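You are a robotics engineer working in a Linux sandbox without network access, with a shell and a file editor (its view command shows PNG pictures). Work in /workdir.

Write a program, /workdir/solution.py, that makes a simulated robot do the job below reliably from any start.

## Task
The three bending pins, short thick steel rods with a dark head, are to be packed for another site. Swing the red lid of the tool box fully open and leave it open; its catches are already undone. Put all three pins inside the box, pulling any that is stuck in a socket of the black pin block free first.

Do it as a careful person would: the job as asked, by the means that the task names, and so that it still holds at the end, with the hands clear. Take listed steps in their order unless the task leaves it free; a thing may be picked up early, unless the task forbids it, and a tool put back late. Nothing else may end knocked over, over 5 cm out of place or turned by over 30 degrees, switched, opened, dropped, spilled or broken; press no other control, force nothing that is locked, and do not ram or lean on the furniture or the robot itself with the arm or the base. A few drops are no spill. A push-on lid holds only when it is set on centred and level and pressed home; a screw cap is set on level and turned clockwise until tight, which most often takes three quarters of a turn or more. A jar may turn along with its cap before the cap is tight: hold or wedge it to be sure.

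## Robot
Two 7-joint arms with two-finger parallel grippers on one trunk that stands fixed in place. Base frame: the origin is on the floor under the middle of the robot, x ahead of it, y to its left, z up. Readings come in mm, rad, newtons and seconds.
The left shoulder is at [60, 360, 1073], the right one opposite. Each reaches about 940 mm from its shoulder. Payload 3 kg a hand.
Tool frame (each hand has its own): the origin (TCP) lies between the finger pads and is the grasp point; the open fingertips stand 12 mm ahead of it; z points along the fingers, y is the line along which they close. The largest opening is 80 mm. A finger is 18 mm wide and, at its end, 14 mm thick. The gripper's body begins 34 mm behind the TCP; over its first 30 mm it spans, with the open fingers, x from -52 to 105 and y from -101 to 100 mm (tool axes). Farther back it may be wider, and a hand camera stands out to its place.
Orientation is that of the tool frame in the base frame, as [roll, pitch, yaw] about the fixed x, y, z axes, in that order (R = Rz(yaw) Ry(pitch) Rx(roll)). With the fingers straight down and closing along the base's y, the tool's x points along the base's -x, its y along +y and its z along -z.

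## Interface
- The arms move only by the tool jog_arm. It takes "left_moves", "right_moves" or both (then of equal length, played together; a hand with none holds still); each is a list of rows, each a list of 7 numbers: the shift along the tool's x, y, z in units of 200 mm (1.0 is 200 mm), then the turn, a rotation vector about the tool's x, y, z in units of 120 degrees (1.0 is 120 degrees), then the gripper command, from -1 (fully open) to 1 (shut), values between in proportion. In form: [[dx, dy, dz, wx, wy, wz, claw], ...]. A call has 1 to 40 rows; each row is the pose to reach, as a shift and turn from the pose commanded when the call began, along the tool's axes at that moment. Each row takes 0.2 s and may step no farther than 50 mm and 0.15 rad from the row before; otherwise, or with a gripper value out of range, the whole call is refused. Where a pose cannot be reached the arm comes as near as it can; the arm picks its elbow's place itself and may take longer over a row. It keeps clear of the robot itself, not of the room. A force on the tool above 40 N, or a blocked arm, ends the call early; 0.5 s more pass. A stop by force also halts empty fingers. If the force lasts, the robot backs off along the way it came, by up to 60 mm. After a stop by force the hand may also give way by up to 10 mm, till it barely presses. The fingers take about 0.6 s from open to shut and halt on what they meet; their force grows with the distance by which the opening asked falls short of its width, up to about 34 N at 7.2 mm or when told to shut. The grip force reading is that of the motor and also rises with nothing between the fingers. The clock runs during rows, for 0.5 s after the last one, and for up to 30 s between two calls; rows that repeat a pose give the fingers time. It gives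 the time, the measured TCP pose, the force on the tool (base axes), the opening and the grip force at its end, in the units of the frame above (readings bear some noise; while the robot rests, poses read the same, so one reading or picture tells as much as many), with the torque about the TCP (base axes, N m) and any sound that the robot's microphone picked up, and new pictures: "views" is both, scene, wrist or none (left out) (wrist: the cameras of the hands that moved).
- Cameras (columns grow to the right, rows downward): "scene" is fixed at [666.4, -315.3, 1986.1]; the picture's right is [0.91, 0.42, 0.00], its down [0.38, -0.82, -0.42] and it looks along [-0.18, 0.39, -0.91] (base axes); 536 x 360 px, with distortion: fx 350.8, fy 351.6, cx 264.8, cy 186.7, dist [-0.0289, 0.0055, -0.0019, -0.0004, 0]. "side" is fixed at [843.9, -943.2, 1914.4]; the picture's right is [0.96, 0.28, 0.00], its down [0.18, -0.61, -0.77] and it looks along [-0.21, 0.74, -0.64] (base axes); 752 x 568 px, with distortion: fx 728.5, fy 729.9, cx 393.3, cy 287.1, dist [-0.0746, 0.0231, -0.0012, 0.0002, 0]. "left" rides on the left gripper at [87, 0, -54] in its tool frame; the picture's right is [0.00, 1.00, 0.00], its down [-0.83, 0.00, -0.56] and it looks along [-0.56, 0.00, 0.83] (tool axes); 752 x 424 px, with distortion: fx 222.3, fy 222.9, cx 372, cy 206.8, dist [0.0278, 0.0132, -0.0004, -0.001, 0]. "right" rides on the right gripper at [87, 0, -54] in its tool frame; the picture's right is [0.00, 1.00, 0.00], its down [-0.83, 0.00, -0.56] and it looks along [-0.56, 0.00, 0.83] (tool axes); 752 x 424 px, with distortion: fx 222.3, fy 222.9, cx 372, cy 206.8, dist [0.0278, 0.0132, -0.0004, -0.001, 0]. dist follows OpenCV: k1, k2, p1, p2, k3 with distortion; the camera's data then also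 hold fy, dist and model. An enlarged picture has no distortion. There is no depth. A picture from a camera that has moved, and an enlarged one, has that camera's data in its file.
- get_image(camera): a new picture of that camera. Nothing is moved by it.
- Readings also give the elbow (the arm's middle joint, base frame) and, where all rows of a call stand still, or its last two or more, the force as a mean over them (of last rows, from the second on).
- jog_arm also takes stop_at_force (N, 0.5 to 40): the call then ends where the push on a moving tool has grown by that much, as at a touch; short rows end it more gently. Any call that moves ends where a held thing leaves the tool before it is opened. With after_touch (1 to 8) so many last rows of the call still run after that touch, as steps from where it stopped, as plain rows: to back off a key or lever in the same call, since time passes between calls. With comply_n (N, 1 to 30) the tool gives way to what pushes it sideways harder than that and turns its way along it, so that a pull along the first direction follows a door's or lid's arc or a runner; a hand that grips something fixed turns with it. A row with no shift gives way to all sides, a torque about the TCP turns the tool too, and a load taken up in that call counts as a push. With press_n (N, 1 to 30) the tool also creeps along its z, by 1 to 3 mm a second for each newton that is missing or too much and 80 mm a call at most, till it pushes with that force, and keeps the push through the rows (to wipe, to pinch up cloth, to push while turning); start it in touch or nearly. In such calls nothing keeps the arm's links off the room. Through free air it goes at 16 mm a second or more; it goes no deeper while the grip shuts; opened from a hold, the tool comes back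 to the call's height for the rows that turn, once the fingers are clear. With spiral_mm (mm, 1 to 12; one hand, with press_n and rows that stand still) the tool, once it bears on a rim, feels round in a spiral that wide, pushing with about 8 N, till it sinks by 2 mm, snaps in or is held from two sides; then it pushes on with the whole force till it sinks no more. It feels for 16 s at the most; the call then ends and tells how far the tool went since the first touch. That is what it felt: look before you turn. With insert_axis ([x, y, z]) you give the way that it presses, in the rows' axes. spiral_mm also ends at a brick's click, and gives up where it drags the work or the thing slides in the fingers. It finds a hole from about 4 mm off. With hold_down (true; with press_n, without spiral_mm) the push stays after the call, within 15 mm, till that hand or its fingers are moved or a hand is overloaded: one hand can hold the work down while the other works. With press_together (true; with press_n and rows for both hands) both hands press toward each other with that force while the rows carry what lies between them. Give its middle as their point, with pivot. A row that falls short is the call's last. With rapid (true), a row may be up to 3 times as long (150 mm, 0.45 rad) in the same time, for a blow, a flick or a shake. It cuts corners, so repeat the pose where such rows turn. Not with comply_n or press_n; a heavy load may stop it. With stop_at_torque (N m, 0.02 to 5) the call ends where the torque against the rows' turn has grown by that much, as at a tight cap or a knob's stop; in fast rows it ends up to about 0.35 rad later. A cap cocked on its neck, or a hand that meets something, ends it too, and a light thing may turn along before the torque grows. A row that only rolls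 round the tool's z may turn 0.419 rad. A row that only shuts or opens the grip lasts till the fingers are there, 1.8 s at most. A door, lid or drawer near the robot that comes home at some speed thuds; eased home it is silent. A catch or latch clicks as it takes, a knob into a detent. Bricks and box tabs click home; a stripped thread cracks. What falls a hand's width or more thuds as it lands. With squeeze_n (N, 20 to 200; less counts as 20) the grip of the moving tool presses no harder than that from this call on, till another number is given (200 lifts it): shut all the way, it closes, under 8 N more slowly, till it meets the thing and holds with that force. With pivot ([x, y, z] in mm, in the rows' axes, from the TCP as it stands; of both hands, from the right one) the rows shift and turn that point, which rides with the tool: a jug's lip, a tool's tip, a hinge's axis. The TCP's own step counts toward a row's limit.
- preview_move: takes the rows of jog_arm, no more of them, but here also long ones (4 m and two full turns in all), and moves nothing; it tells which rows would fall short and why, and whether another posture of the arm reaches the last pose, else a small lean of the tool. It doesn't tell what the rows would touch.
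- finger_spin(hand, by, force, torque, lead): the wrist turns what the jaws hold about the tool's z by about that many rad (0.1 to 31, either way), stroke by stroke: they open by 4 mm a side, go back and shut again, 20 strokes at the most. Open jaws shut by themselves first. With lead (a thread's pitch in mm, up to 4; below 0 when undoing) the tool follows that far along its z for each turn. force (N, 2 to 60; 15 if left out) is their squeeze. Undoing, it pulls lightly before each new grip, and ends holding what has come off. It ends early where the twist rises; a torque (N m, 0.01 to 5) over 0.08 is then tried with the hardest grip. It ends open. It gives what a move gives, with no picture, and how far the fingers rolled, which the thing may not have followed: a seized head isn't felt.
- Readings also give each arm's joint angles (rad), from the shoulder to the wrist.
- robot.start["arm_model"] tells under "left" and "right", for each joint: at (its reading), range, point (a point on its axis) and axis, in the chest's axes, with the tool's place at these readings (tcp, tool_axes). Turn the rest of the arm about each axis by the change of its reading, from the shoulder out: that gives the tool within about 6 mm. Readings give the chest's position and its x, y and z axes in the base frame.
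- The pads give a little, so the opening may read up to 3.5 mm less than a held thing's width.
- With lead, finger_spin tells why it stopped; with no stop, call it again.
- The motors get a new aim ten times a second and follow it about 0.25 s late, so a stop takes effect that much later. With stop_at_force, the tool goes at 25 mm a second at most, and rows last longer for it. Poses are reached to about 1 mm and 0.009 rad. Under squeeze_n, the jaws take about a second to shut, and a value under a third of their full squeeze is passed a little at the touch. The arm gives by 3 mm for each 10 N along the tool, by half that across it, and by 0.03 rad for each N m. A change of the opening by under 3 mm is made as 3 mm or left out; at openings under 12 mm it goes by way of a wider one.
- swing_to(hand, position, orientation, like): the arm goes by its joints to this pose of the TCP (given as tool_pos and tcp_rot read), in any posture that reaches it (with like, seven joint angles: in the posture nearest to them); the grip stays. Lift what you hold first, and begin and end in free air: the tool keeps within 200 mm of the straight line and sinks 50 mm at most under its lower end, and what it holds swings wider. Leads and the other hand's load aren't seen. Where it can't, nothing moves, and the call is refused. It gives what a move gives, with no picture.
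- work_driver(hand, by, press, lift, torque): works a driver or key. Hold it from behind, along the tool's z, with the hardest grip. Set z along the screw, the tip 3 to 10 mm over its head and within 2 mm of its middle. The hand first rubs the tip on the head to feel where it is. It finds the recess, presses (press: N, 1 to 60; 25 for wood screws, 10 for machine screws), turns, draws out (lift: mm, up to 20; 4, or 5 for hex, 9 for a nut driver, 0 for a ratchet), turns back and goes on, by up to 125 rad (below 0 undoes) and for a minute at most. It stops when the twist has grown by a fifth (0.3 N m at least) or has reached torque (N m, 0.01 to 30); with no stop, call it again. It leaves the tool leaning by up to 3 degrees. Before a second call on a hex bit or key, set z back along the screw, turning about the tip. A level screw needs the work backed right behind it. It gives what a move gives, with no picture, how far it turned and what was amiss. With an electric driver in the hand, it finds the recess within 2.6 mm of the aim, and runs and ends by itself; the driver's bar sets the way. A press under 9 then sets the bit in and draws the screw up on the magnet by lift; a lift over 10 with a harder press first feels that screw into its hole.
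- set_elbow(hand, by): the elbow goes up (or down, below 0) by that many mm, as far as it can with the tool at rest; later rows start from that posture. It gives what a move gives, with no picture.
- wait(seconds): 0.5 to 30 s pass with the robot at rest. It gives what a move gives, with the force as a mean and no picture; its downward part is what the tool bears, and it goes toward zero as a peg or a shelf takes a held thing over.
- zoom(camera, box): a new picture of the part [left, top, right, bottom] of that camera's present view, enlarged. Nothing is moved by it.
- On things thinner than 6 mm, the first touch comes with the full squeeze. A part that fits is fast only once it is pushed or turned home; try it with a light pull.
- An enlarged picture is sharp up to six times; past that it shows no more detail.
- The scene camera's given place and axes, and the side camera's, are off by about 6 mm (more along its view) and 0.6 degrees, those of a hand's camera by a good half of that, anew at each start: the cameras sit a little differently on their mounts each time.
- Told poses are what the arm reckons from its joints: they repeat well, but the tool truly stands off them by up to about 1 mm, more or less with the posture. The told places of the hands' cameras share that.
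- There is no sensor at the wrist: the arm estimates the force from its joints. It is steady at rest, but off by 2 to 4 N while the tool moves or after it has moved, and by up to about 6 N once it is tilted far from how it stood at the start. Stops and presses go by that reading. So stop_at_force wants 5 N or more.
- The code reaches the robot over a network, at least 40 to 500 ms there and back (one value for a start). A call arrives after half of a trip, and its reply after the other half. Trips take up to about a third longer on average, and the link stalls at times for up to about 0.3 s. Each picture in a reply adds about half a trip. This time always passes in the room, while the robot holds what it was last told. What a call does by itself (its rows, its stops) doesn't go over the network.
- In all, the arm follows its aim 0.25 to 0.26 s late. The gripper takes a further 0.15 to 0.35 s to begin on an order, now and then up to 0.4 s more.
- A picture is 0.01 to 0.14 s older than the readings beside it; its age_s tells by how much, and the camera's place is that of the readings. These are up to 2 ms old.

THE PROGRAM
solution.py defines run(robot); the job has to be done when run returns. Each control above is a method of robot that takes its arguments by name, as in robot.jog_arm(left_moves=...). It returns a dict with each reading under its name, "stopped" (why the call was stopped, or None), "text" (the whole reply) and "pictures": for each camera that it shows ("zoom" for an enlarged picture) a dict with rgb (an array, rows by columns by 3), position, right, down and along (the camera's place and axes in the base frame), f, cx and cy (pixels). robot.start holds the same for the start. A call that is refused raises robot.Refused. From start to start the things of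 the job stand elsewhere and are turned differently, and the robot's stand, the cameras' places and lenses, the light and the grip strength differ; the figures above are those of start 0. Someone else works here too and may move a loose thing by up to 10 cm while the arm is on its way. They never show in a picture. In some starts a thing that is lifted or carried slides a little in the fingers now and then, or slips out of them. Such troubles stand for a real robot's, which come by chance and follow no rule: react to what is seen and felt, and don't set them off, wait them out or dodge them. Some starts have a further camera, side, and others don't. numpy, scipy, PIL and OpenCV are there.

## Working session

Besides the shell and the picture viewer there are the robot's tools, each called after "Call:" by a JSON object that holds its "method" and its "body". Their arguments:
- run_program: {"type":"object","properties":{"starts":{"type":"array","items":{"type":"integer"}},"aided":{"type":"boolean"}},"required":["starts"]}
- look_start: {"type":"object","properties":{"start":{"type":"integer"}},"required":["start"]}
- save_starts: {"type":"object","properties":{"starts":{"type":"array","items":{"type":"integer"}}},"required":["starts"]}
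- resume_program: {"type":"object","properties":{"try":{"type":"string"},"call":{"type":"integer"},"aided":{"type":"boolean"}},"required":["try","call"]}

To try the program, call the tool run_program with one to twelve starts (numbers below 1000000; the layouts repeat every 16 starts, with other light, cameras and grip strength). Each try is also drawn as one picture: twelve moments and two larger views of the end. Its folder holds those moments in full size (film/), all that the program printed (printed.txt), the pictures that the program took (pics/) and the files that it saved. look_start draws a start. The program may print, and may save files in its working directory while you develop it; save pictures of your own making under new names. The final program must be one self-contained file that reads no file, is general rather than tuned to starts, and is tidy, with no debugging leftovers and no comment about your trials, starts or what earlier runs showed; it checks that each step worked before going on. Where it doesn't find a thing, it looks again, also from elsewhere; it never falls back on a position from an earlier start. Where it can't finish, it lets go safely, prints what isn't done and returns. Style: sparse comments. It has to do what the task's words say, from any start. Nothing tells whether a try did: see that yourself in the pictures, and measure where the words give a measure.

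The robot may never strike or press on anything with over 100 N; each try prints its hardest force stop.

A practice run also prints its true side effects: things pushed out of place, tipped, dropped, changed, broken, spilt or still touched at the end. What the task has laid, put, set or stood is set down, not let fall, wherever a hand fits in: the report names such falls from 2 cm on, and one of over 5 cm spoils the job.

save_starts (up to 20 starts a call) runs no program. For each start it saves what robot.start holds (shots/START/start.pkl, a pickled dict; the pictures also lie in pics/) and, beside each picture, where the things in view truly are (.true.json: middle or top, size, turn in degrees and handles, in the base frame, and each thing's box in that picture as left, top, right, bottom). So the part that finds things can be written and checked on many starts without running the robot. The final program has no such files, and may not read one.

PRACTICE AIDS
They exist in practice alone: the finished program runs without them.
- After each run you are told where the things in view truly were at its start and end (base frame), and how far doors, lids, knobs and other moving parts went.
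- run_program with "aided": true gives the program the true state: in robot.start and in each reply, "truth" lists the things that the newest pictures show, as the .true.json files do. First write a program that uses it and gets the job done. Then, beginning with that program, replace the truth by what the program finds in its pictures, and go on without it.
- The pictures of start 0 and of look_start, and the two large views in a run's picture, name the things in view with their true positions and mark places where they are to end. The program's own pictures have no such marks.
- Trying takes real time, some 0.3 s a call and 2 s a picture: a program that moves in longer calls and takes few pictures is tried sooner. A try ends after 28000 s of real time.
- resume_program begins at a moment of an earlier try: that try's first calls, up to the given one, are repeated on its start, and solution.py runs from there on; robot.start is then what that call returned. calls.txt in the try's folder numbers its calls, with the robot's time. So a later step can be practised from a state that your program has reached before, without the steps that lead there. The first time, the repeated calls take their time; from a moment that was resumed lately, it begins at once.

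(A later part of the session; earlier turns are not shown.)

```bash
cd /workdir/dev; wc -l p*.py; cat build.sh; cat p0_head.py p1_kin.py
```

```text
  222 p0_head.py
  160 p1_kin.py
  166 p2_opts.py
  137 p3_arm.py
  166 p4a_view.py
  246 p4b_find.py
  464 p5_job.py
   23 probe1.py
   34 probe2.py
   20 probe3.py
   52 probe4.py
 1690 total
#!/bin/bash
cd /workdir/dev
parts="p0_head.py p1_kin.py p2_opts.py p4a_view.py p4b_find.py p3_arm.py p5_job.py"
[ "$1" = log ] && parts="$parts logproxy.py"
python3 - $parts <<'PY'
import sys,ast
s='\n\n\n'.join(open(f).read().strip('\n') for f in sys.argv[1:])+'\n'
ast.parse(s); open('/workdir/solution.py','w').write(s); print(s.count('\n'),'lines')
PY
[ -n "$2" ] && sed -i "s/^CHAOS=0/CHAOS=$2/" /workdir/solution.py
true
"""Opens the tool box by the tab of its lid and lays the three bending pins inside.

Lengths are in mm and angles in rad, in the robot's base frame unless said otherwise.
"""
from dataclasses import dataclass, replace
from itertools import product

import cv2
import numpy as np
from scipy import ndimage
from scipy.spatial.transform import Rotation

X, Y, Z = np.eye(3)
DEG = np.pi / 180

# Tool box, in its own frame: x to the front, y along the hinge, z up from the bench.
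BOX_HALF = (103.0, 198.5)
WALL, FLOOR, RIM, LID_TOP, HANDLE_TOP = 4.0, 4.0, 124.0, 176.0, 210.0
HINGE = np.array([-105.5, 0.0, RIM])
TAB = np.array([113.0, 0.0, 130.0])
TAB_HALF = np.array([7.5, 35.0, 5.0])
LID_UPRIGHT, LID_OPEN = 83 * DEG, 105 * DEG

# Pins and pin block.
PINS = 3
PIN_LENGTH, HEAD_LENGTH, SHAFT_RADIUS, HEAD_RADIUS = 115.0, 15.0, 10.0, 12.5
LYING_HEIGHT = 11.0
BLOCK_HALF = (74.0, 25.0)
BLOCK_PLATE, SOCKET_TOP, SOCKET_PITCH, SOCKET_RADIUS = 8.0, 45.0, 50.0, 17.5

FINGERTIP = 12.0
CAMERA = np.array([87.0, 0.0, -54.0])
PAD_EDGE = np.array([(9.5, 4, 9.4), (9.5, 9, 9.4), (9.5, 9, -4.6), (-9.5, 9, -4.6), (-9.5, 4, -4.6)])
BENCH = 900.0
WANTED_GAP = 14.0
JOINT_WEIGHTS = np.array([1, 1, 1, 1, 0.7, 0.7, 0.4])


class Trouble(Exception):
    """A step did not work; the caller may look again and retry."""


def unit(v):
    v = np.asarray(v, float)
    return v / np.linalg.norm(v, axis=-1, keepdims=True)


def turn(axis, angle):
    return Rotation.from_rotvec(np.asarray(axis, float) * angle).as_matrix()


def heading(angle):
    return np.array([np.cos(angle), np.sin(angle), 0.0])


def hand_frame(yaw, pitch=0.0, roll=0.0):
    """Fingers down, camera side toward yaw; pitch raises the camera side."""
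    x = heading(yaw)
    return np.column_stack([x, np.cross(-Z, x), -Z]) @ turn(X, roll) @ turn(Y, pitch)


def blend(a, b, t):
    spin = Rotation.from_matrix(a[1].T @ b[1]).as_rotvec()
    return a[0] + (b[0] - a[0]) * t, a[1] @ turn(spin, t)


def solid(centre, half, axes=np.eye(3)):
    return np.asarray(centre, float), axes, np.asarray(half, float)


def distance_to(points, solids):
    nearest = np.full(points.shape[:-1], np.inf)
    for centre, axes, half in solids:
        q = np.abs((points - centre) @ axes) - half
        outside = np.sqrt((np.maximum(q, 0) ** 2).sum(-1))
        nearest = np.minimum(nearest, outside + np.minimum(q.max(-1), 0))
    return nearest


def slab(half_x, half_y, radius, height):
    """Points round a level rectangle with rounded corners."""
    return np.array([[(half_x - radius) * a, (half_y - radius) * b, height] + heading(angle) * [a, b, 0] * radius
                     for a in (-1, 1) for b in (-1, 1) for angle in np.linspace(0, np.pi / 2, 4)])


def rod(start, end, radius):
    """Points round the two ends of a cylinder."""
    way = unit(end - start)
    side = unit(np.cross(way, X if abs(way[2]) > 0.8 else Z))
    angles = np.linspace(0, 2 * np.pi, 16, endpoint=False)[:, None]
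    ring = radius * (side * np.cos(angles) + np.cross(way, side) * np.sin(angles))
    return np.vstack([start + ring, end + ring])


BODY_SHAPE = np.vstack([slab(*BOX_HALF, 15, z) for z in (0, RIM)])
LID_SHAPE = np.vstack([slab(104.5, 199.5, 15, RIM), slab(104.5, 199.5, 15, LID_TOP - 5),
                       slab(100, 196, 11, LID_TOP + 1)])
TAB_SHAPE = TAB + np.vstack([slab(*TAB_HALF[:2], 2, z * TAB_HALF[2]) for z in (-1, 1)])


@dataclass
class Box:
    origin: np.ndarray
    yaw: float
    lid: float = 0.0

    @property
    def axes(self):
        return turn(Z, self.yaw)

    @property
    def lid_axes(self):
        return self.axes @ turn(Y, -self.lid)

    def on_body(self, local):
        return self.origin + np.asarray(local, float) @ self.axes.T

    def on_lid(self, local):
        return self.on_body(HINGE) + (np.asarray(local, float) - HINGE) @ self.lid_axes.T

    def local(self, point):
        return (point - self.origin) @ self.axes

    @property
    def middle(self):
        return self.origin

    def moved(self, shift, spin):
        return Box(self.origin + shift, self.yaw + spin[2], self.lid)

    def edges(self, view):
        yield "red", view.outline(self.on_lid(LID_SHAPE), 10)
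        if self.lid:
            yield "dark", view.outline(self.on_body(BODY_SHAPE), 10)
        else:  # seen at a low angle, the lid's sides mirror the bench and don't look red
            yield "red", view.outline(self.on_lid(LID_SHAPE[LID_SHAPE[:, 2] > RIM + 10]), 10)
        yield "red", view.outline(self.on_lid(TAB_SHAPE), 2.5)

    def covers(self, points):
        return (np.abs(self.local(points)[..., :2]) < BOX_HALF).all(-1)

    def screens(self):
        return self.solids() + [solid(self.on_body(Z * RIM / 2), [*BOX_HALF, RIM / 2], self.axes)]

    def solids(self):
        a, b = BOX_HALF
        body = []
        for s in (-1, 1):
            body += [([s * (a - WALL / 2), 0, RIM / 2], [WALL / 2, b, RIM / 2]),
                     ([0, s * (b - WALL / 2), RIM / 2], [a, WALL / 2, RIM / 2]),
                     ([a + 25, s * 112, 86], [25, 22, 14])]
        lid = [([0, 0, (RIM + LID_TOP) / 2], [a + 1.5, b + 1, (LID_TOP - RIM) / 2]),
               ([0, 0, (LID_TOP + HANDLE_TOP) / 2], [10, 76, (HANDLE_TOP - LID_TOP) / 2])]
        if self.lid == LID_OPEN:
            lid.append((TAB, [TAB_HALF[0], 135, TAB_HALF[2]]))
        return ([solid(self.on_body(c), h, self.axes) for c, h in body]
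                + [solid(self.on_lid(c), h, self.lid_axes) for c, h in lid])


@dataclass(eq=False)
class Pin:
    top: np.ndarray
    way: np.ndarray

    def at(self, length):
        return self.top + self.way * length

    @property
    def middle(self):
        return self.at(PIN_LENGTH / 2)

    @property
    def yaw(self):
        return np.arctan2(self.way[1], self.way[0])

    @property
    def upright(self):
        return self.way[2] < -0.8

    def moved(self, shift, spin):
        way = turn(spin, 1) @ self.way
        return Pin(self.middle + shift - way * PIN_LENGTH / 2, way)

    def edges(self, view):
        yield "dark", view.outline(rod(self.top, self.at(HEAD_LENGTH), HEAD_RADIUS - 1), 2)
        if self.upright:
            yield "dark", view.outline(rod(self.at(78), self.at(PIN_LENGTH), SOCKET_RADIUS), 4)
        else:
            # The shaft's flanks mirror the wood, so only a narrower band looks like steel.
            yield "not wood", view.outline(rod(self.at(HEAD_LENGTH), self.at(PIN_LENGTH - 1), 7), 3)

    def solids(self):
        side = unit(np.cross(self.way, X if self.upright else Z))
        axes = np.column_stack([self.way, side, np.cross(self.way, side)])
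        return [solid(self.middle, [PIN_LENGTH / 2, HEAD_RADIUS, HEAD_RADIUS], axes)]


@dataclass
class Block:
    origin: np.ndarray
    yaw: float

    @property
    def middle(self):
        return self.origin

    def moved(self, shift, spin):
        return Block(self.origin + shift, self.yaw + spin[2])

    def edges(self, view):
        plate = np.vstack([slab(*BLOCK_HALF, 1, z) for z in (0, BLOCK_PLATE)])
        yield "dark", view.outline(self.origin + plate @ turn(Z, self.yaw).T, 4)
        for socket in self.sockets():
            yield "dark", view.outline(rod(socket + Z * BLOCK_PLATE, socket + Z * SOCKET_TOP, SOCKET_RADIUS), 4)

    def sockets(self):
        return [self.origin + heading(self.yaw) * SOCKET_PITCH * k for k in (-1, 0, 1)]

    def solids(self):
        return [solid(self.origin, [*BLOCK_HALF, SOCKET_TOP], turn(Z, self.yaw))]


class Chain:
    """Kinematics of one arm, for many postures at once, and its shape as spheres."""

    def __init__(self, start, side):
        model = start["arm_model"][side]
        chest = np.array(start["chest axes"]).T
        place = np.array(start["chest position"])
        self.mirror = 1 if side == "right" else -1
        self.rest = np.array(model["at"])
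        self.low, self.high = np.array(model["range"]).T
        self.point = np.array(model["point"]) @ chest.T + place
        self.axis = unit(model["axis"]) @ chest.T
        self.tcp = chest @ model["tcp"] + place
        self.tool = Rotation.from_matrix(chest @ np.array(model["tool_axes"]).T).as_matrix()
        self.cross = np.array([np.cross(np.eye(3), a) for a in self.axis])
        self.arm_spheres = self._arm_spheres()

    def _arm_spheres(self):
        shoulder, _, upper, elbow, wrist = self.point[:5]
        forearm = self.axis[4] * np.sign(self.axis[4] @ (elbow - wrist))
        inner = self.axis[5] * self.mirror
        spheres = [(2, shoulder + (upper - shoulder) * t, 62) for t in (0.3, 0.55, 0.8)]
        spheres += [(3, elbow + self.axis[3] * s, 62) for s in (-50, 0, 50)]
        spheres += [(4, wrist + forearm * t, 58) for t in (0, 160, 210, 260, 310)]
        spheres += [(4, wrist + forearm * t + inner * s, r)
                    for t, s, r in ((0, 50, 55), (0, 88, 45), (50, 90, 42), (100, 85, 42), (150, 55, 48))]
        spheres += [(5, self.tcp - self.tool[:, 2] * t, r) for t, r in ((165, 46), (205, 52), (245, 46))]
        return [np.array(column) for column in zip(*spheres)]

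    def hand_spheres(self, opening, load=()):
        """Rows of x, y, z, radius in the tool frame; the fingers and the load come last."""
        body = [(0, y, -54, 21) for y in np.linspace(-81, 81, 10)]
        body += [(0, y, -84, 25) for y in np.linspace(-77, 77, 7)]
        body += [(0, 0, -120, 45), (-34, 0, -56, 20), (-34, 0, -86, 20), (93, 0, -62, 21), (62, 0, -82, 12)]
        body += [(t, -t * self.mirror, -120, r) for t, r in ((30, 34), (55, 28))]
        ends = [(0, s * (opening / 2 + y), z, r)
                for s in (-1, 1) for y, z, r in ((6, 3, 9), (9, -10, 10), (14, -24, 12))]
        return np.array(body + ends + list(load), float), len(body)

    def links(self, postures):
        angle = (postures - self.rest)[..., None, None]
        R = np.eye(3) + np.sin(angle) * self.cross + (1 - np.cos(angle)) * (self.cross @ self.cross)
        t = self.point - (R @ self.point[:, :, None])[..., 0]
        for i in range(1, 7):
            t[:, i] = t[:, i - 1] + (R[:, i - 1] @ t[:, i, :, None])[..., 0]
            R[:, i] = R[:, i - 1] @ R[:, i]
        return R, t

    def forward(self, postures):
        R, t = self.links(np.atleast_2d(postures))
        return R[:, 6] @ self.tcp + t[:, 6], R[:, 6] @ self.tool

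    def solve(self, postures, place, frame, rounds):
        """Least-motion steps toward the poses; gives the postures and whether they got there."""
        for _ in range(rounds):
            R, t = self.links(postures)
            tcp = R[:, 6] @ self.tcp + t[:, 6]
            D = frame @ (R[:, 6] @ self.tool).transpose(0, 2, 1)
            spin = (D[:, [2, 0, 1], [1, 2, 0]] - D[:, [1, 2, 0], [2, 0, 1]]) / 2
            angle = np.arctan2(np.linalg.norm(spin, axis=1), (np.trace(D, axis1=1, axis2=2) - 1) / 2)
            error = np.hstack([(place - tcp) / 300, unit(spin + 1e-12) * angle[:, None]])
            axis = (R @ self.axis[:, :, None])[..., 0]
            lever = tcp[:, None] - (R @ self.point[:, :, None])[..., 0] - t
            J = np.concatenate([np.cross(axis, lever) / 300, axis], 2)
            step = (J @ np.linalg.solve(J.transpose(0, 2, 1) @ J + 1e-3 * np.eye(6), error[..., None]))[..., 0]
            step /= np.maximum(1, np.abs(step).max(1, keepdims=True) / 0.5)
            postures = np.clip(postures + step, self.low, self.high)
        return postures, np.linalg.norm(error, axis=1) < 4e-3

    def seeds(self, place, frame, rng):
        """Varied elbow-up postures that point the arm and the hand roughly the right way."""
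        n = len(place)
        offset = place - self.point[0]
        bearing = np.arctan2(offset[:, 1], offset[:, 0]) * self.mirror
        swivel = rng.uniform(-1.5, 1.5, n)
        postures = np.column_stack([bearing - 0.8 * swivel, rng.uniform(0.1, 0.8, n), swivel, rng.uniform(1.1, 2, n),
                                    -0.5 * swivel, rng.uniform(1, 1.8, n), np.zeros(n)])
        side = np.einsum("nij,ni->nj", self.forward(postures)[1], frame[:, :, 0])
        middle = (self.low[6] + self.high[6]) / 2 + rng.uniform(-0.7, 0.7, n)
        twist = np.arctan2(side[:, 1], side[:, 0]) * self.mirror
        postures[:, 6] = (twist - middle + np.pi) % (2 * np.pi) - np.pi + middle
        return np.clip(postures, self.low, self.high)

    def joint_room(self, postures):
        room = np.minimum(postures - self.low, self.high - postures).min(1)
        return np.minimum(room, postures[:, 3] - 0.55)  # the arm is straight near 0.47

    def spheres(self, postures, hand):
        R, t = self.links(postures)
        link, centre, radius = self.arm_spheres
        arm = (R[:, link] @ centre[:, :, None])[..., 0] + t[:, link]
        tool = (hand[:, :3] @ self.tool.T + self.tcp) @ R[:, 6].transpose(0, 2, 1) + t[:, 6, None]
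        return np.concatenate([arm, tool], 1), np.concatenate([radius + 12, hand[:, 3]])


@dataclass
class Room:
    """What one arm has to keep clear of. The fingers and their load may come down to the bench."""
    bench: float
    solids: list
    other_arm: tuple
    worktop: object

    def clearance(self, chain, postures, hand, with_fingers=True):
        shape, n_body = hand
        centres, radii = chain.spheres(postures, shape if with_fingers else shape[:n_body])
        gaps = distance_to(centres, self.solids) - radii
        n = len(chain.arm_spheres[0]) + n_body
        over = centres[:, :n, 2] - self.bench - FLOOR
        if self.worktop:
            over = np.minimum(over, self.worktop.clearance(centres[:, :n]))
        gaps[:, :n] = np.minimum(gaps[:, :n], over - radii[:n])
        others, other_radii = self.other_arm
        square = (centres ** 2).sum(-1)[..., None] - 2 * centres @ others.T + (others ** 2).sum(-1)
        apart = (np.sqrt(np.maximum(square, 0)) - other_radii).min(-1) - radii - 20
        return np.minimum(gaps, apart).min(1)


@dataclass
class Plan:
    score: float
    gap: float
    poses: list
    postures: np.ndarray
    note: object


def best_plans(chain, options, rooms, hand, rng, now, with_fingers=True, tries=12, keep=8):
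    """Ranks options (cost, poses, note), each followed from several first postures."""
    steps = len(options[0][1])
    rooms = rooms if isinstance(rooms, list) else [rooms] * steps
    places = np.array([[p for p, _ in poses] for _, poses, _ in options])
    frames = np.array([[R for _, R in poses] for _, poses, _ in options])
    which = np.repeat(np.arange(len(options)), tries)
    postures = chain.seeds(places[which, 0], frames[which, 0], rng)
    postures[::tries] = now
    path = np.zeros((len(which), 0, 7))
    gap = np.full(len(which), WANTED_GAP)
    slack = np.full(len(which), 0.3)
    for k in range(steps):
        postures, reached = chain.solve(postures, places[which, k], frames[which, k], 5 if k else 18)
        slack = np.minimum(slack, chain.joint_room(postures))
        good = reached & (slack > 0.08)
        if good.any():
            gap[good] = np.minimum(gap[good], rooms[k].clearance(chain, postures[good], hand, with_fingers))
        good &= gap > 1
        path = np.concatenate([path, postures[:, None]], 1)[good]
        which, postures, gap, slack = which[good], postures[good], gap[good], slack[good]
        if not good.any():
            return []
    cost = np.array([option[0] for option in options])[which]
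    elbow = chain.spheres(path[:, 0], hand[0])[0][:, 4, 2] - chain.point[0, 2]
    score = (25 * np.sqrt(gap / WANTED_GAP) + 30 * slack - cost - np.abs(path[:, 0] - now).sum(1) * 0.6
             - np.abs(path[:, :, 2]).max(1) * 2 - np.maximum(0, 170 - elbow) * 0.1)
    return [Plan(score[i], gap[i], options[which[i]][1], path[i], options[which[i]][2])
            for i in np.argsort(-score)[:keep]]


def best_score(plans):
    return plans[0].score if plans else -np.inf
```

```bash
cd /workdir/dev; cat p2_opts.py p3_arm.py
```

```text
TAB_GRIP = TAB + [3.0, 0, 0]
PAD_CORNER = np.array([4.0, 0.0, 7.0])
NECK, HEAD = 28.0, 9.0
APPROACH_OPENING, RELEASE_OPENING = 42.0, 30.0
PIN_SPACING = 46.0
PITCHES, YAWS = (0, 15, -12, 30), range(0, 360, 30)


@dataclass
class Grip:
    """A pin in the pads, depth beyond the TCP: its end on the camera's side lies reach away and dips by slope."""
    slope: float
    reach: float
    depth: float = 0.0
    head_first: bool = False

    def load(self):
        way = np.array([np.cos(self.slope), 0, np.sin(self.slope)])
        return [(*(way * t + Z * self.depth), 12) for t in np.linspace(self.reach - PIN_LENGTH + 10, self.reach - 10, 6)]

    def laid(self, spot, yaw):
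        way = heading(yaw)
        end = spot + way * self.reach + Z * LYING_HEIGHT
        return Pin(end, -way) if self.head_first else Pin(end - way * PIN_LENGTH, way)


LEVEL_GRIP = Grip(0.0, 64.0)


def is_pin_wide(opening):
    return 14 < opening < 29


def backed_off(pose, distance):
    return pose[0] - pose[1][:, 2] * distance, pose[1]


def raised(pose, height):
    return pose[0] + Z * height, pose[1]


def tip_drop(frame, opening):
    """How far under the TCP the lowest corner of the fingertips is."""
    return np.abs(frame[2]) @ [9, opening / 2 + 14, FINGERTIP]


def lid_swing(box, first_lean, last_lean, side, steps):
    """The pads pinch the tab's two ends with their leading corner, and the tab swivels between them."""
    poses = []
    for t in np.linspace(box.lid / LID_OPEN, 1, steps):
        lean = first_lean + (last_lean - first_lean) * t
        frame = hand_frame(box.yaw + (np.pi if side > 0 else 0), lean * side)
        grip = replace(box, lid=t * LID_OPEN).on_lid(TAB_GRIP)
        poses.append((grip - frame @ (PAD_CORNER * [side, 1, 1]), frame))
    return poses


def lid_options(box):
    options = []
    for side, leans in ((1, (22, 30, 40)), (-1, (32, 40, 48))):
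        for first in leans:
            for last in (60, 45, 30, 15, 0, -15):
                note = first * DEG, last * DEG, side
                swing = lid_swing(box, *note, 9)
                poses = [backed_off(swing[0], 90)] + swing + [backed_off(swing[-1], 40)]
                options.append((abs(first - 30) * 0.1 + abs(last - 5) * 0.1 + (side < 0) * 3, poses, note))
    return options


def wall_options(box, shift):
    """Poses that take the front wall by its rim and slide the box: above, grip, shifted, above."""
    options = []
    for y in (0, -40, 40):
        for side in (1, -1):
            for pitch in (0, 15, -15, 30):
                frame = hand_frame(box.yaw + side * np.pi / 2, pitch * DEG)
                grip = box.on_body([BOX_HALF[0] - WALL / 2, y, RIM - 12]), frame
                end = grip[0] + shift, frame
                options.append((abs(y) * 0.1 + abs(pitch) * 0.1, [raised(grip, 60), grip, end, raised(end, 60)], None))
    return options


def standing_options(pin):
    options = []
    for yaw in np.arange(0, 360, 15) * DEG:
        for length, lean in ((NECK, 15), (NECK, 25), (NECK, 35), (NECK, 45), (HEAD, 20), (HEAD, 35)):
            grip = pin.at(length), hand_frame(yaw, -lean * DEG)
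            poses = [backed_off(grip, 80), backed_off(grip, 40), grip, raised(grip, 30), raised(grip, 55)]
            options.append((abs(lean - 25) * 0.15 + (length == HEAD) * 9, poses,
                            Grip((90 - lean) * DEG, PIN_LENGTH - length)))
    return options


def lying_option(pin, head_first, pitch, roll, reach):
    frame = hand_frame(pin.yaw + np.pi * head_first, pitch * DEG, roll * DEG)
    height = tip_drop(frame, APPROACH_OPENING) + 2 - LYING_HEIGHT
    grip = pin.at(reach if head_first else PIN_LENGTH - reach) + Z * height, frame
    poses = [raised(grip, 110), raised(grip, 45), grip, raised(grip, 20), raised(grip, 50)]
    cost = abs(pitch) * 0.15 + abs(roll) * 0.7 + ((reach - 64) / 9) ** 2
    return cost, poses, Grip(pitch * DEG, reach, height, head_first)


def pick_options(pin):
    """Poses: above, close above, grip, half lifted, lifted."""
    if pin.upright:
        return standing_options(pin)
    ways = product((False, True), PITCHES, (0, -8, 8), (64, 76, 55, 90, 30))
    return [lying_option(pin, *way) for way in ways]


def lay_poses(spot, yaw, roll, grip, height):
    """Lowers a held pin from over height till it lies level with the TCP over spot.

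    A sloping pin is set down on its end and swivels in the pads as the hand sinks.
    """
    first = np.clip(grip.slope, 0, 48 * DEG)
    poses = []
    for t in np.linspace(1, 0, 5):
        dip, frame = first * t, hand_frame(yaw, max(grip.slope - first, 0) * t, roll)
        rise = max(grip.reach * np.sin(dip) + (SHAFT_RADIUS + grip.depth) * np.cos(dip),
                   tip_drop(frame, RELEASE_OPENING) + 2.5 + 25 * t)
        poses.append((spot + heading(yaw) * grip.reach * (1 - np.cos(dip)) * 0.5 + Z * rise, frame))
    return [raised(poses[0], height + 35), raised(poses[0], height / 2 + 10)] + poses


def gap_between(a, b):
    along = np.linspace(0, PIN_LENGTH, 12)[:, None]
    return np.linalg.norm(a.at(along)[:, None, :2] - b.at(along)[None, :, :2], axis=2).min()


def crowding(pin, others):
    return sum(max(0, PIN_SPACING - gap_between(pin, other)) for other in others)


def box_options(box, grip, taken, shoulder):
    """Places across the box, filled from the end nearest to the arm."""
    near = np.sign(box.local(shoulder)[1])
    options = []
    for y, way, (skew, roll) in product(np.linspace(-84, 84, 22), (1, -1),
                                        ((0, 0), (0, -10), (0, 10), (-20, 0), (20, 0))):
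        yaw = box.yaw + (way < 0) * np.pi + skew * DEG
        spot = box.on_body([-27 * way, y, FLOOR])
        laid = grip.laid(spot, yaw)
        if max(abs(box.local(laid.at(end))[0]) for end in (0, PIN_LENGTH)) < BOX_HALF[0] - WALL - 10:
            cost = (84 - y * near) * 0.06 + abs(roll) * 0.5 + abs(skew) * 0.3 + 3 * crowding(laid, taken)
            options.append((cost, lay_poses(spot, yaw, roll * DEG, grip, RIM), laid))
    return options


def bench_option(cost, middle, yaw, grip):
    spot = middle - heading(yaw) * (grip.reach - PIN_LENGTH / 2)
    return cost, lay_poses(spot, yaw, 0, grip, 50), grip.laid(spot, yaw)


def look_options(target, yaws, distance, elevations=(67, 55, 78)):
    """Hand poses whose camera has the target well clear of the fingers. yaws: (cost, yaw)."""
    options = []
    for cost, yaw in yaws:
        for rank, elevation in enumerate(np.array(elevations) * DEG):
            for scale in (1.0, 0.85, 1.15):
                frame = hand_frame(yaw, elevation - 67 * DEG)
                camera = target + distance * scale * (heading(yaw) * np.cos(elevation) + Z * np.sin(elevation))
                options.append((cost + 2 * rank + 15 * abs(scale - 1), [(camera - frame @ CAMERA, frame)], None))
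    return options


class Router:
    """Finds short hops from one posture to another along a clear way of little risk."""

    def __init__(self, chain, hand, room, hazard, ends):
        self.chain, self.hand, self.room, self.hazard, self.ends = chain, hand, room, hazard, np.array(ends)
        self.end_gaps = room.clearance(chain, self.ends, hand)
        self.slack = min(0.05, chain.joint_room(self.ends[:1])[0] - 0.01)

    @staticmethod
    def legs(ways):
        return (np.abs(np.diff(ways, axis=-2)) * JOINT_WEIGHTS).max(-1)

    def by_risk(self, ways):
        places = self.chain.forward(np.linspace(ways[:, :-1], ways[:, 1:], 6, axis=2).reshape(-1, 7))[0]
        risks = self.hazard(places).reshape(len(ways), -1, 6).mean(2)
        lengths = np.linalg.norm(np.diff(places.reshape(len(ways), -1, 6, 3), axis=2), axis=3).sum(2)
        legs = self.legs(ways)
        return np.argsort((risks * (legs + lengths / 400 + 0.2 * (legs > 0.004))).sum(1))

    def is_clear(self, way, wanted, steps=13):
        postures = np.linspace(way[:-1], way[1:], steps).reshape(-1, 7)
        from_ends = np.abs(postures[:, None] - self.ends).max(2)
        needed = np.minimum(wanted, (self.end_gaps - 1 + 40 * from_ends).min(1))
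        return (self.chain.joint_room(postures) > self.slack).all() and \
            (self.room.clearance(self.chain, postures, self.hand) >= needed).all()

    def find(self, rng, n=500):
        """Straight there, or by two raised corners; None if no way is clear."""
        now, goal = self.ends
        share = np.sort(rng.choice([0, 0, 0.25, 0.5, 0.75, 1, 1], (n, 2)), axis=1)
        corners = now + (goal - now) * share.reshape(-1, 1)
        place, frame = self.chain.forward(corners)
        size = np.repeat(np.linspace(0, 1, n) ** 0.7, 2)[:, None]
        place += rng.uniform([-240, -170, 0], [140, 170, 330], (2 * n, 3)) * size
        place[:, 2] = np.maximum(place[:, 2], np.repeat(self.room.bench + rng.uniform(-300, 480, n), 2))
        corners = self.chain.solve(corners, place, frame, 12)[0].reshape(n, 2, 7)
        corners[0] = self.ends
        ways = np.concatenate([np.tile(now, (n, 1, 1)), corners, np.tile(goal, (n, 1, 1))], axis=1)
        for wanted, way in product((14, 6), ways[self.by_risk(ways)]):
            if self.is_clear(way, wanted, 6):
                hops = np.array([now] + [hop for a, b, leg in zip(way, way[1:], self.legs(way)) if leg > 0.004
                                         for hop in np.linspace(a, b, int(leg / 0.55) + 2)[1:]])
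                if len(hops) == 1 or self.is_clear(hops, wanted):
                    return hops
        return None

    def eased(self, hops, rng, n=60):
        """Shifts each hop to where the way is less risky, never into a dip or a tighter spot."""
        for _, k in product(range(5), range(1, len(hops) - 1)):
            neighbours = hops[[k - 1, k + 1]]
            postures = hops[k] + 0.4 * rng.random((n, 2)) ** 2 @ (neighbours - hops[k])
            place, frame = self.chain.forward(postures)
            place += rng.normal(0, [25, 25, 45], (n, 3))
            place[:, 2] = np.maximum(place[:, 2], self.chain.forward(neighbours)[0][:, 2].min())
            ways = np.tile(hops[k - 1:k + 2], (n + 1, 1, 1))
            ways[1:, 1] = self.chain.solve(postures, place, frame, 4)[0]
            wanted = 25 if self.is_clear(ways[0], 20) else 14
            hops[k] = next(ways[i, 1] for i in self.by_risk(ways)
                           if i == 0 or self.legs(ways[i]).max() < 0.7 and self.is_clear(ways[i], wanted))
        return hops


class Arm:
    """Moves one arm, and knows its latest readings and how it holds a pin."""

    def __init__(self, job, side):
        self.job, self.robot, self.side = job, job.robot, side
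        self.chain = Chain(self.robot.start, side)
        self.camera = HandCamera(self.robot.start["pictures"][side])
        self.aim, self.claw = self.pose, -1.0
        self.grip, self.parked = None, False

    def reading(self, name):
        return np.array(self.job.reply[f"{self.side}_{name}"], float)

    @property
    def pose(self):
        return self.reading("tool_pos"), Rotation.from_euler("xyz", self.reading("tcp_rot")).as_matrix()

    @property
    def posture(self):
        return self.reading("joint angles")

    @property
    def opening(self):
        return float(self.reading("opening"))

    def view(self, reply=None):
        reply = reply or self.robot.get_image(camera=self.side)
        return self.camera.view(reply["pictures"][self.side], self.pose, self.opening)

    def is_at(self, pose, distance, angle=0.08):
        place, frame = self.pose
        return (np.linalg.norm(place - pose[0]) < distance
                and Rotation.from_matrix(frame.T @ pose[1]).magnitude() < angle)

    def arrived(self, reply, pose):
        self.job.reply = reply
        there = not reply["stopped"] and self.is_at(pose, 10)
        self.aim = pose if there else self.pose
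        if self.grip and not is_pin_wide(self.opening):
            self.grip = None
            self.job.note_lost_pin(self.pose[0])
        return there

    def jog(self, poses, step=25.0, **options):
        """Goes through the poses in straight lines; tells whether it got to the last one."""
        path, last = [], self.aim
        for pose in poses:
            angle = Rotation.from_matrix(last[1].T @ pose[1]).magnitude()
            n = int(max(np.linalg.norm(pose[0] - last[0]) / step, angle / min(0.12, step / 100))) + 1
            path += [blend(last, pose, (k + 1) / n) for k in range(n)]
            last = pose
        for first in range(0, len(path), 40):
            part = path[first:first + 40]
            place, frame = self.aim
            rows = [[*((p - place) @ frame / 200).tolist(),
                     *(Rotation.from_matrix(frame.T @ R).as_rotvec() / (120 * DEG)).tolist(), self.claw]
                    for p, R in part]
            if not self.arrived(self.robot.jog_arm(**{f"{self.side}_moves": rows}, **options), part[-1]):
                return False
        return True

    def set_fingers(self, opening, **options):
        self.claw = float(np.clip(1 - opening / 40, -1, 1))
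        self.jog([self.aim] * 5, **options)

    def swing(self, posture):
        """Goes by the joints, or else by the same poses in rows; tells whether it got there."""
        poses = list(zip(*self.chain.forward(np.linspace(self.posture, posture, 7)[1:])))
        place, frame = poses[-1]
        try:
            reply = self.robot.swing_to(hand=self.side, position=place.tolist(), like=posture.tolist(),
                                        orientation=Rotation.from_matrix(frame).as_euler("xyz").tolist())
        except self.robot.Refused:
            return self.jog(poses)
        return self.arrived(reply, poses[-1])
```

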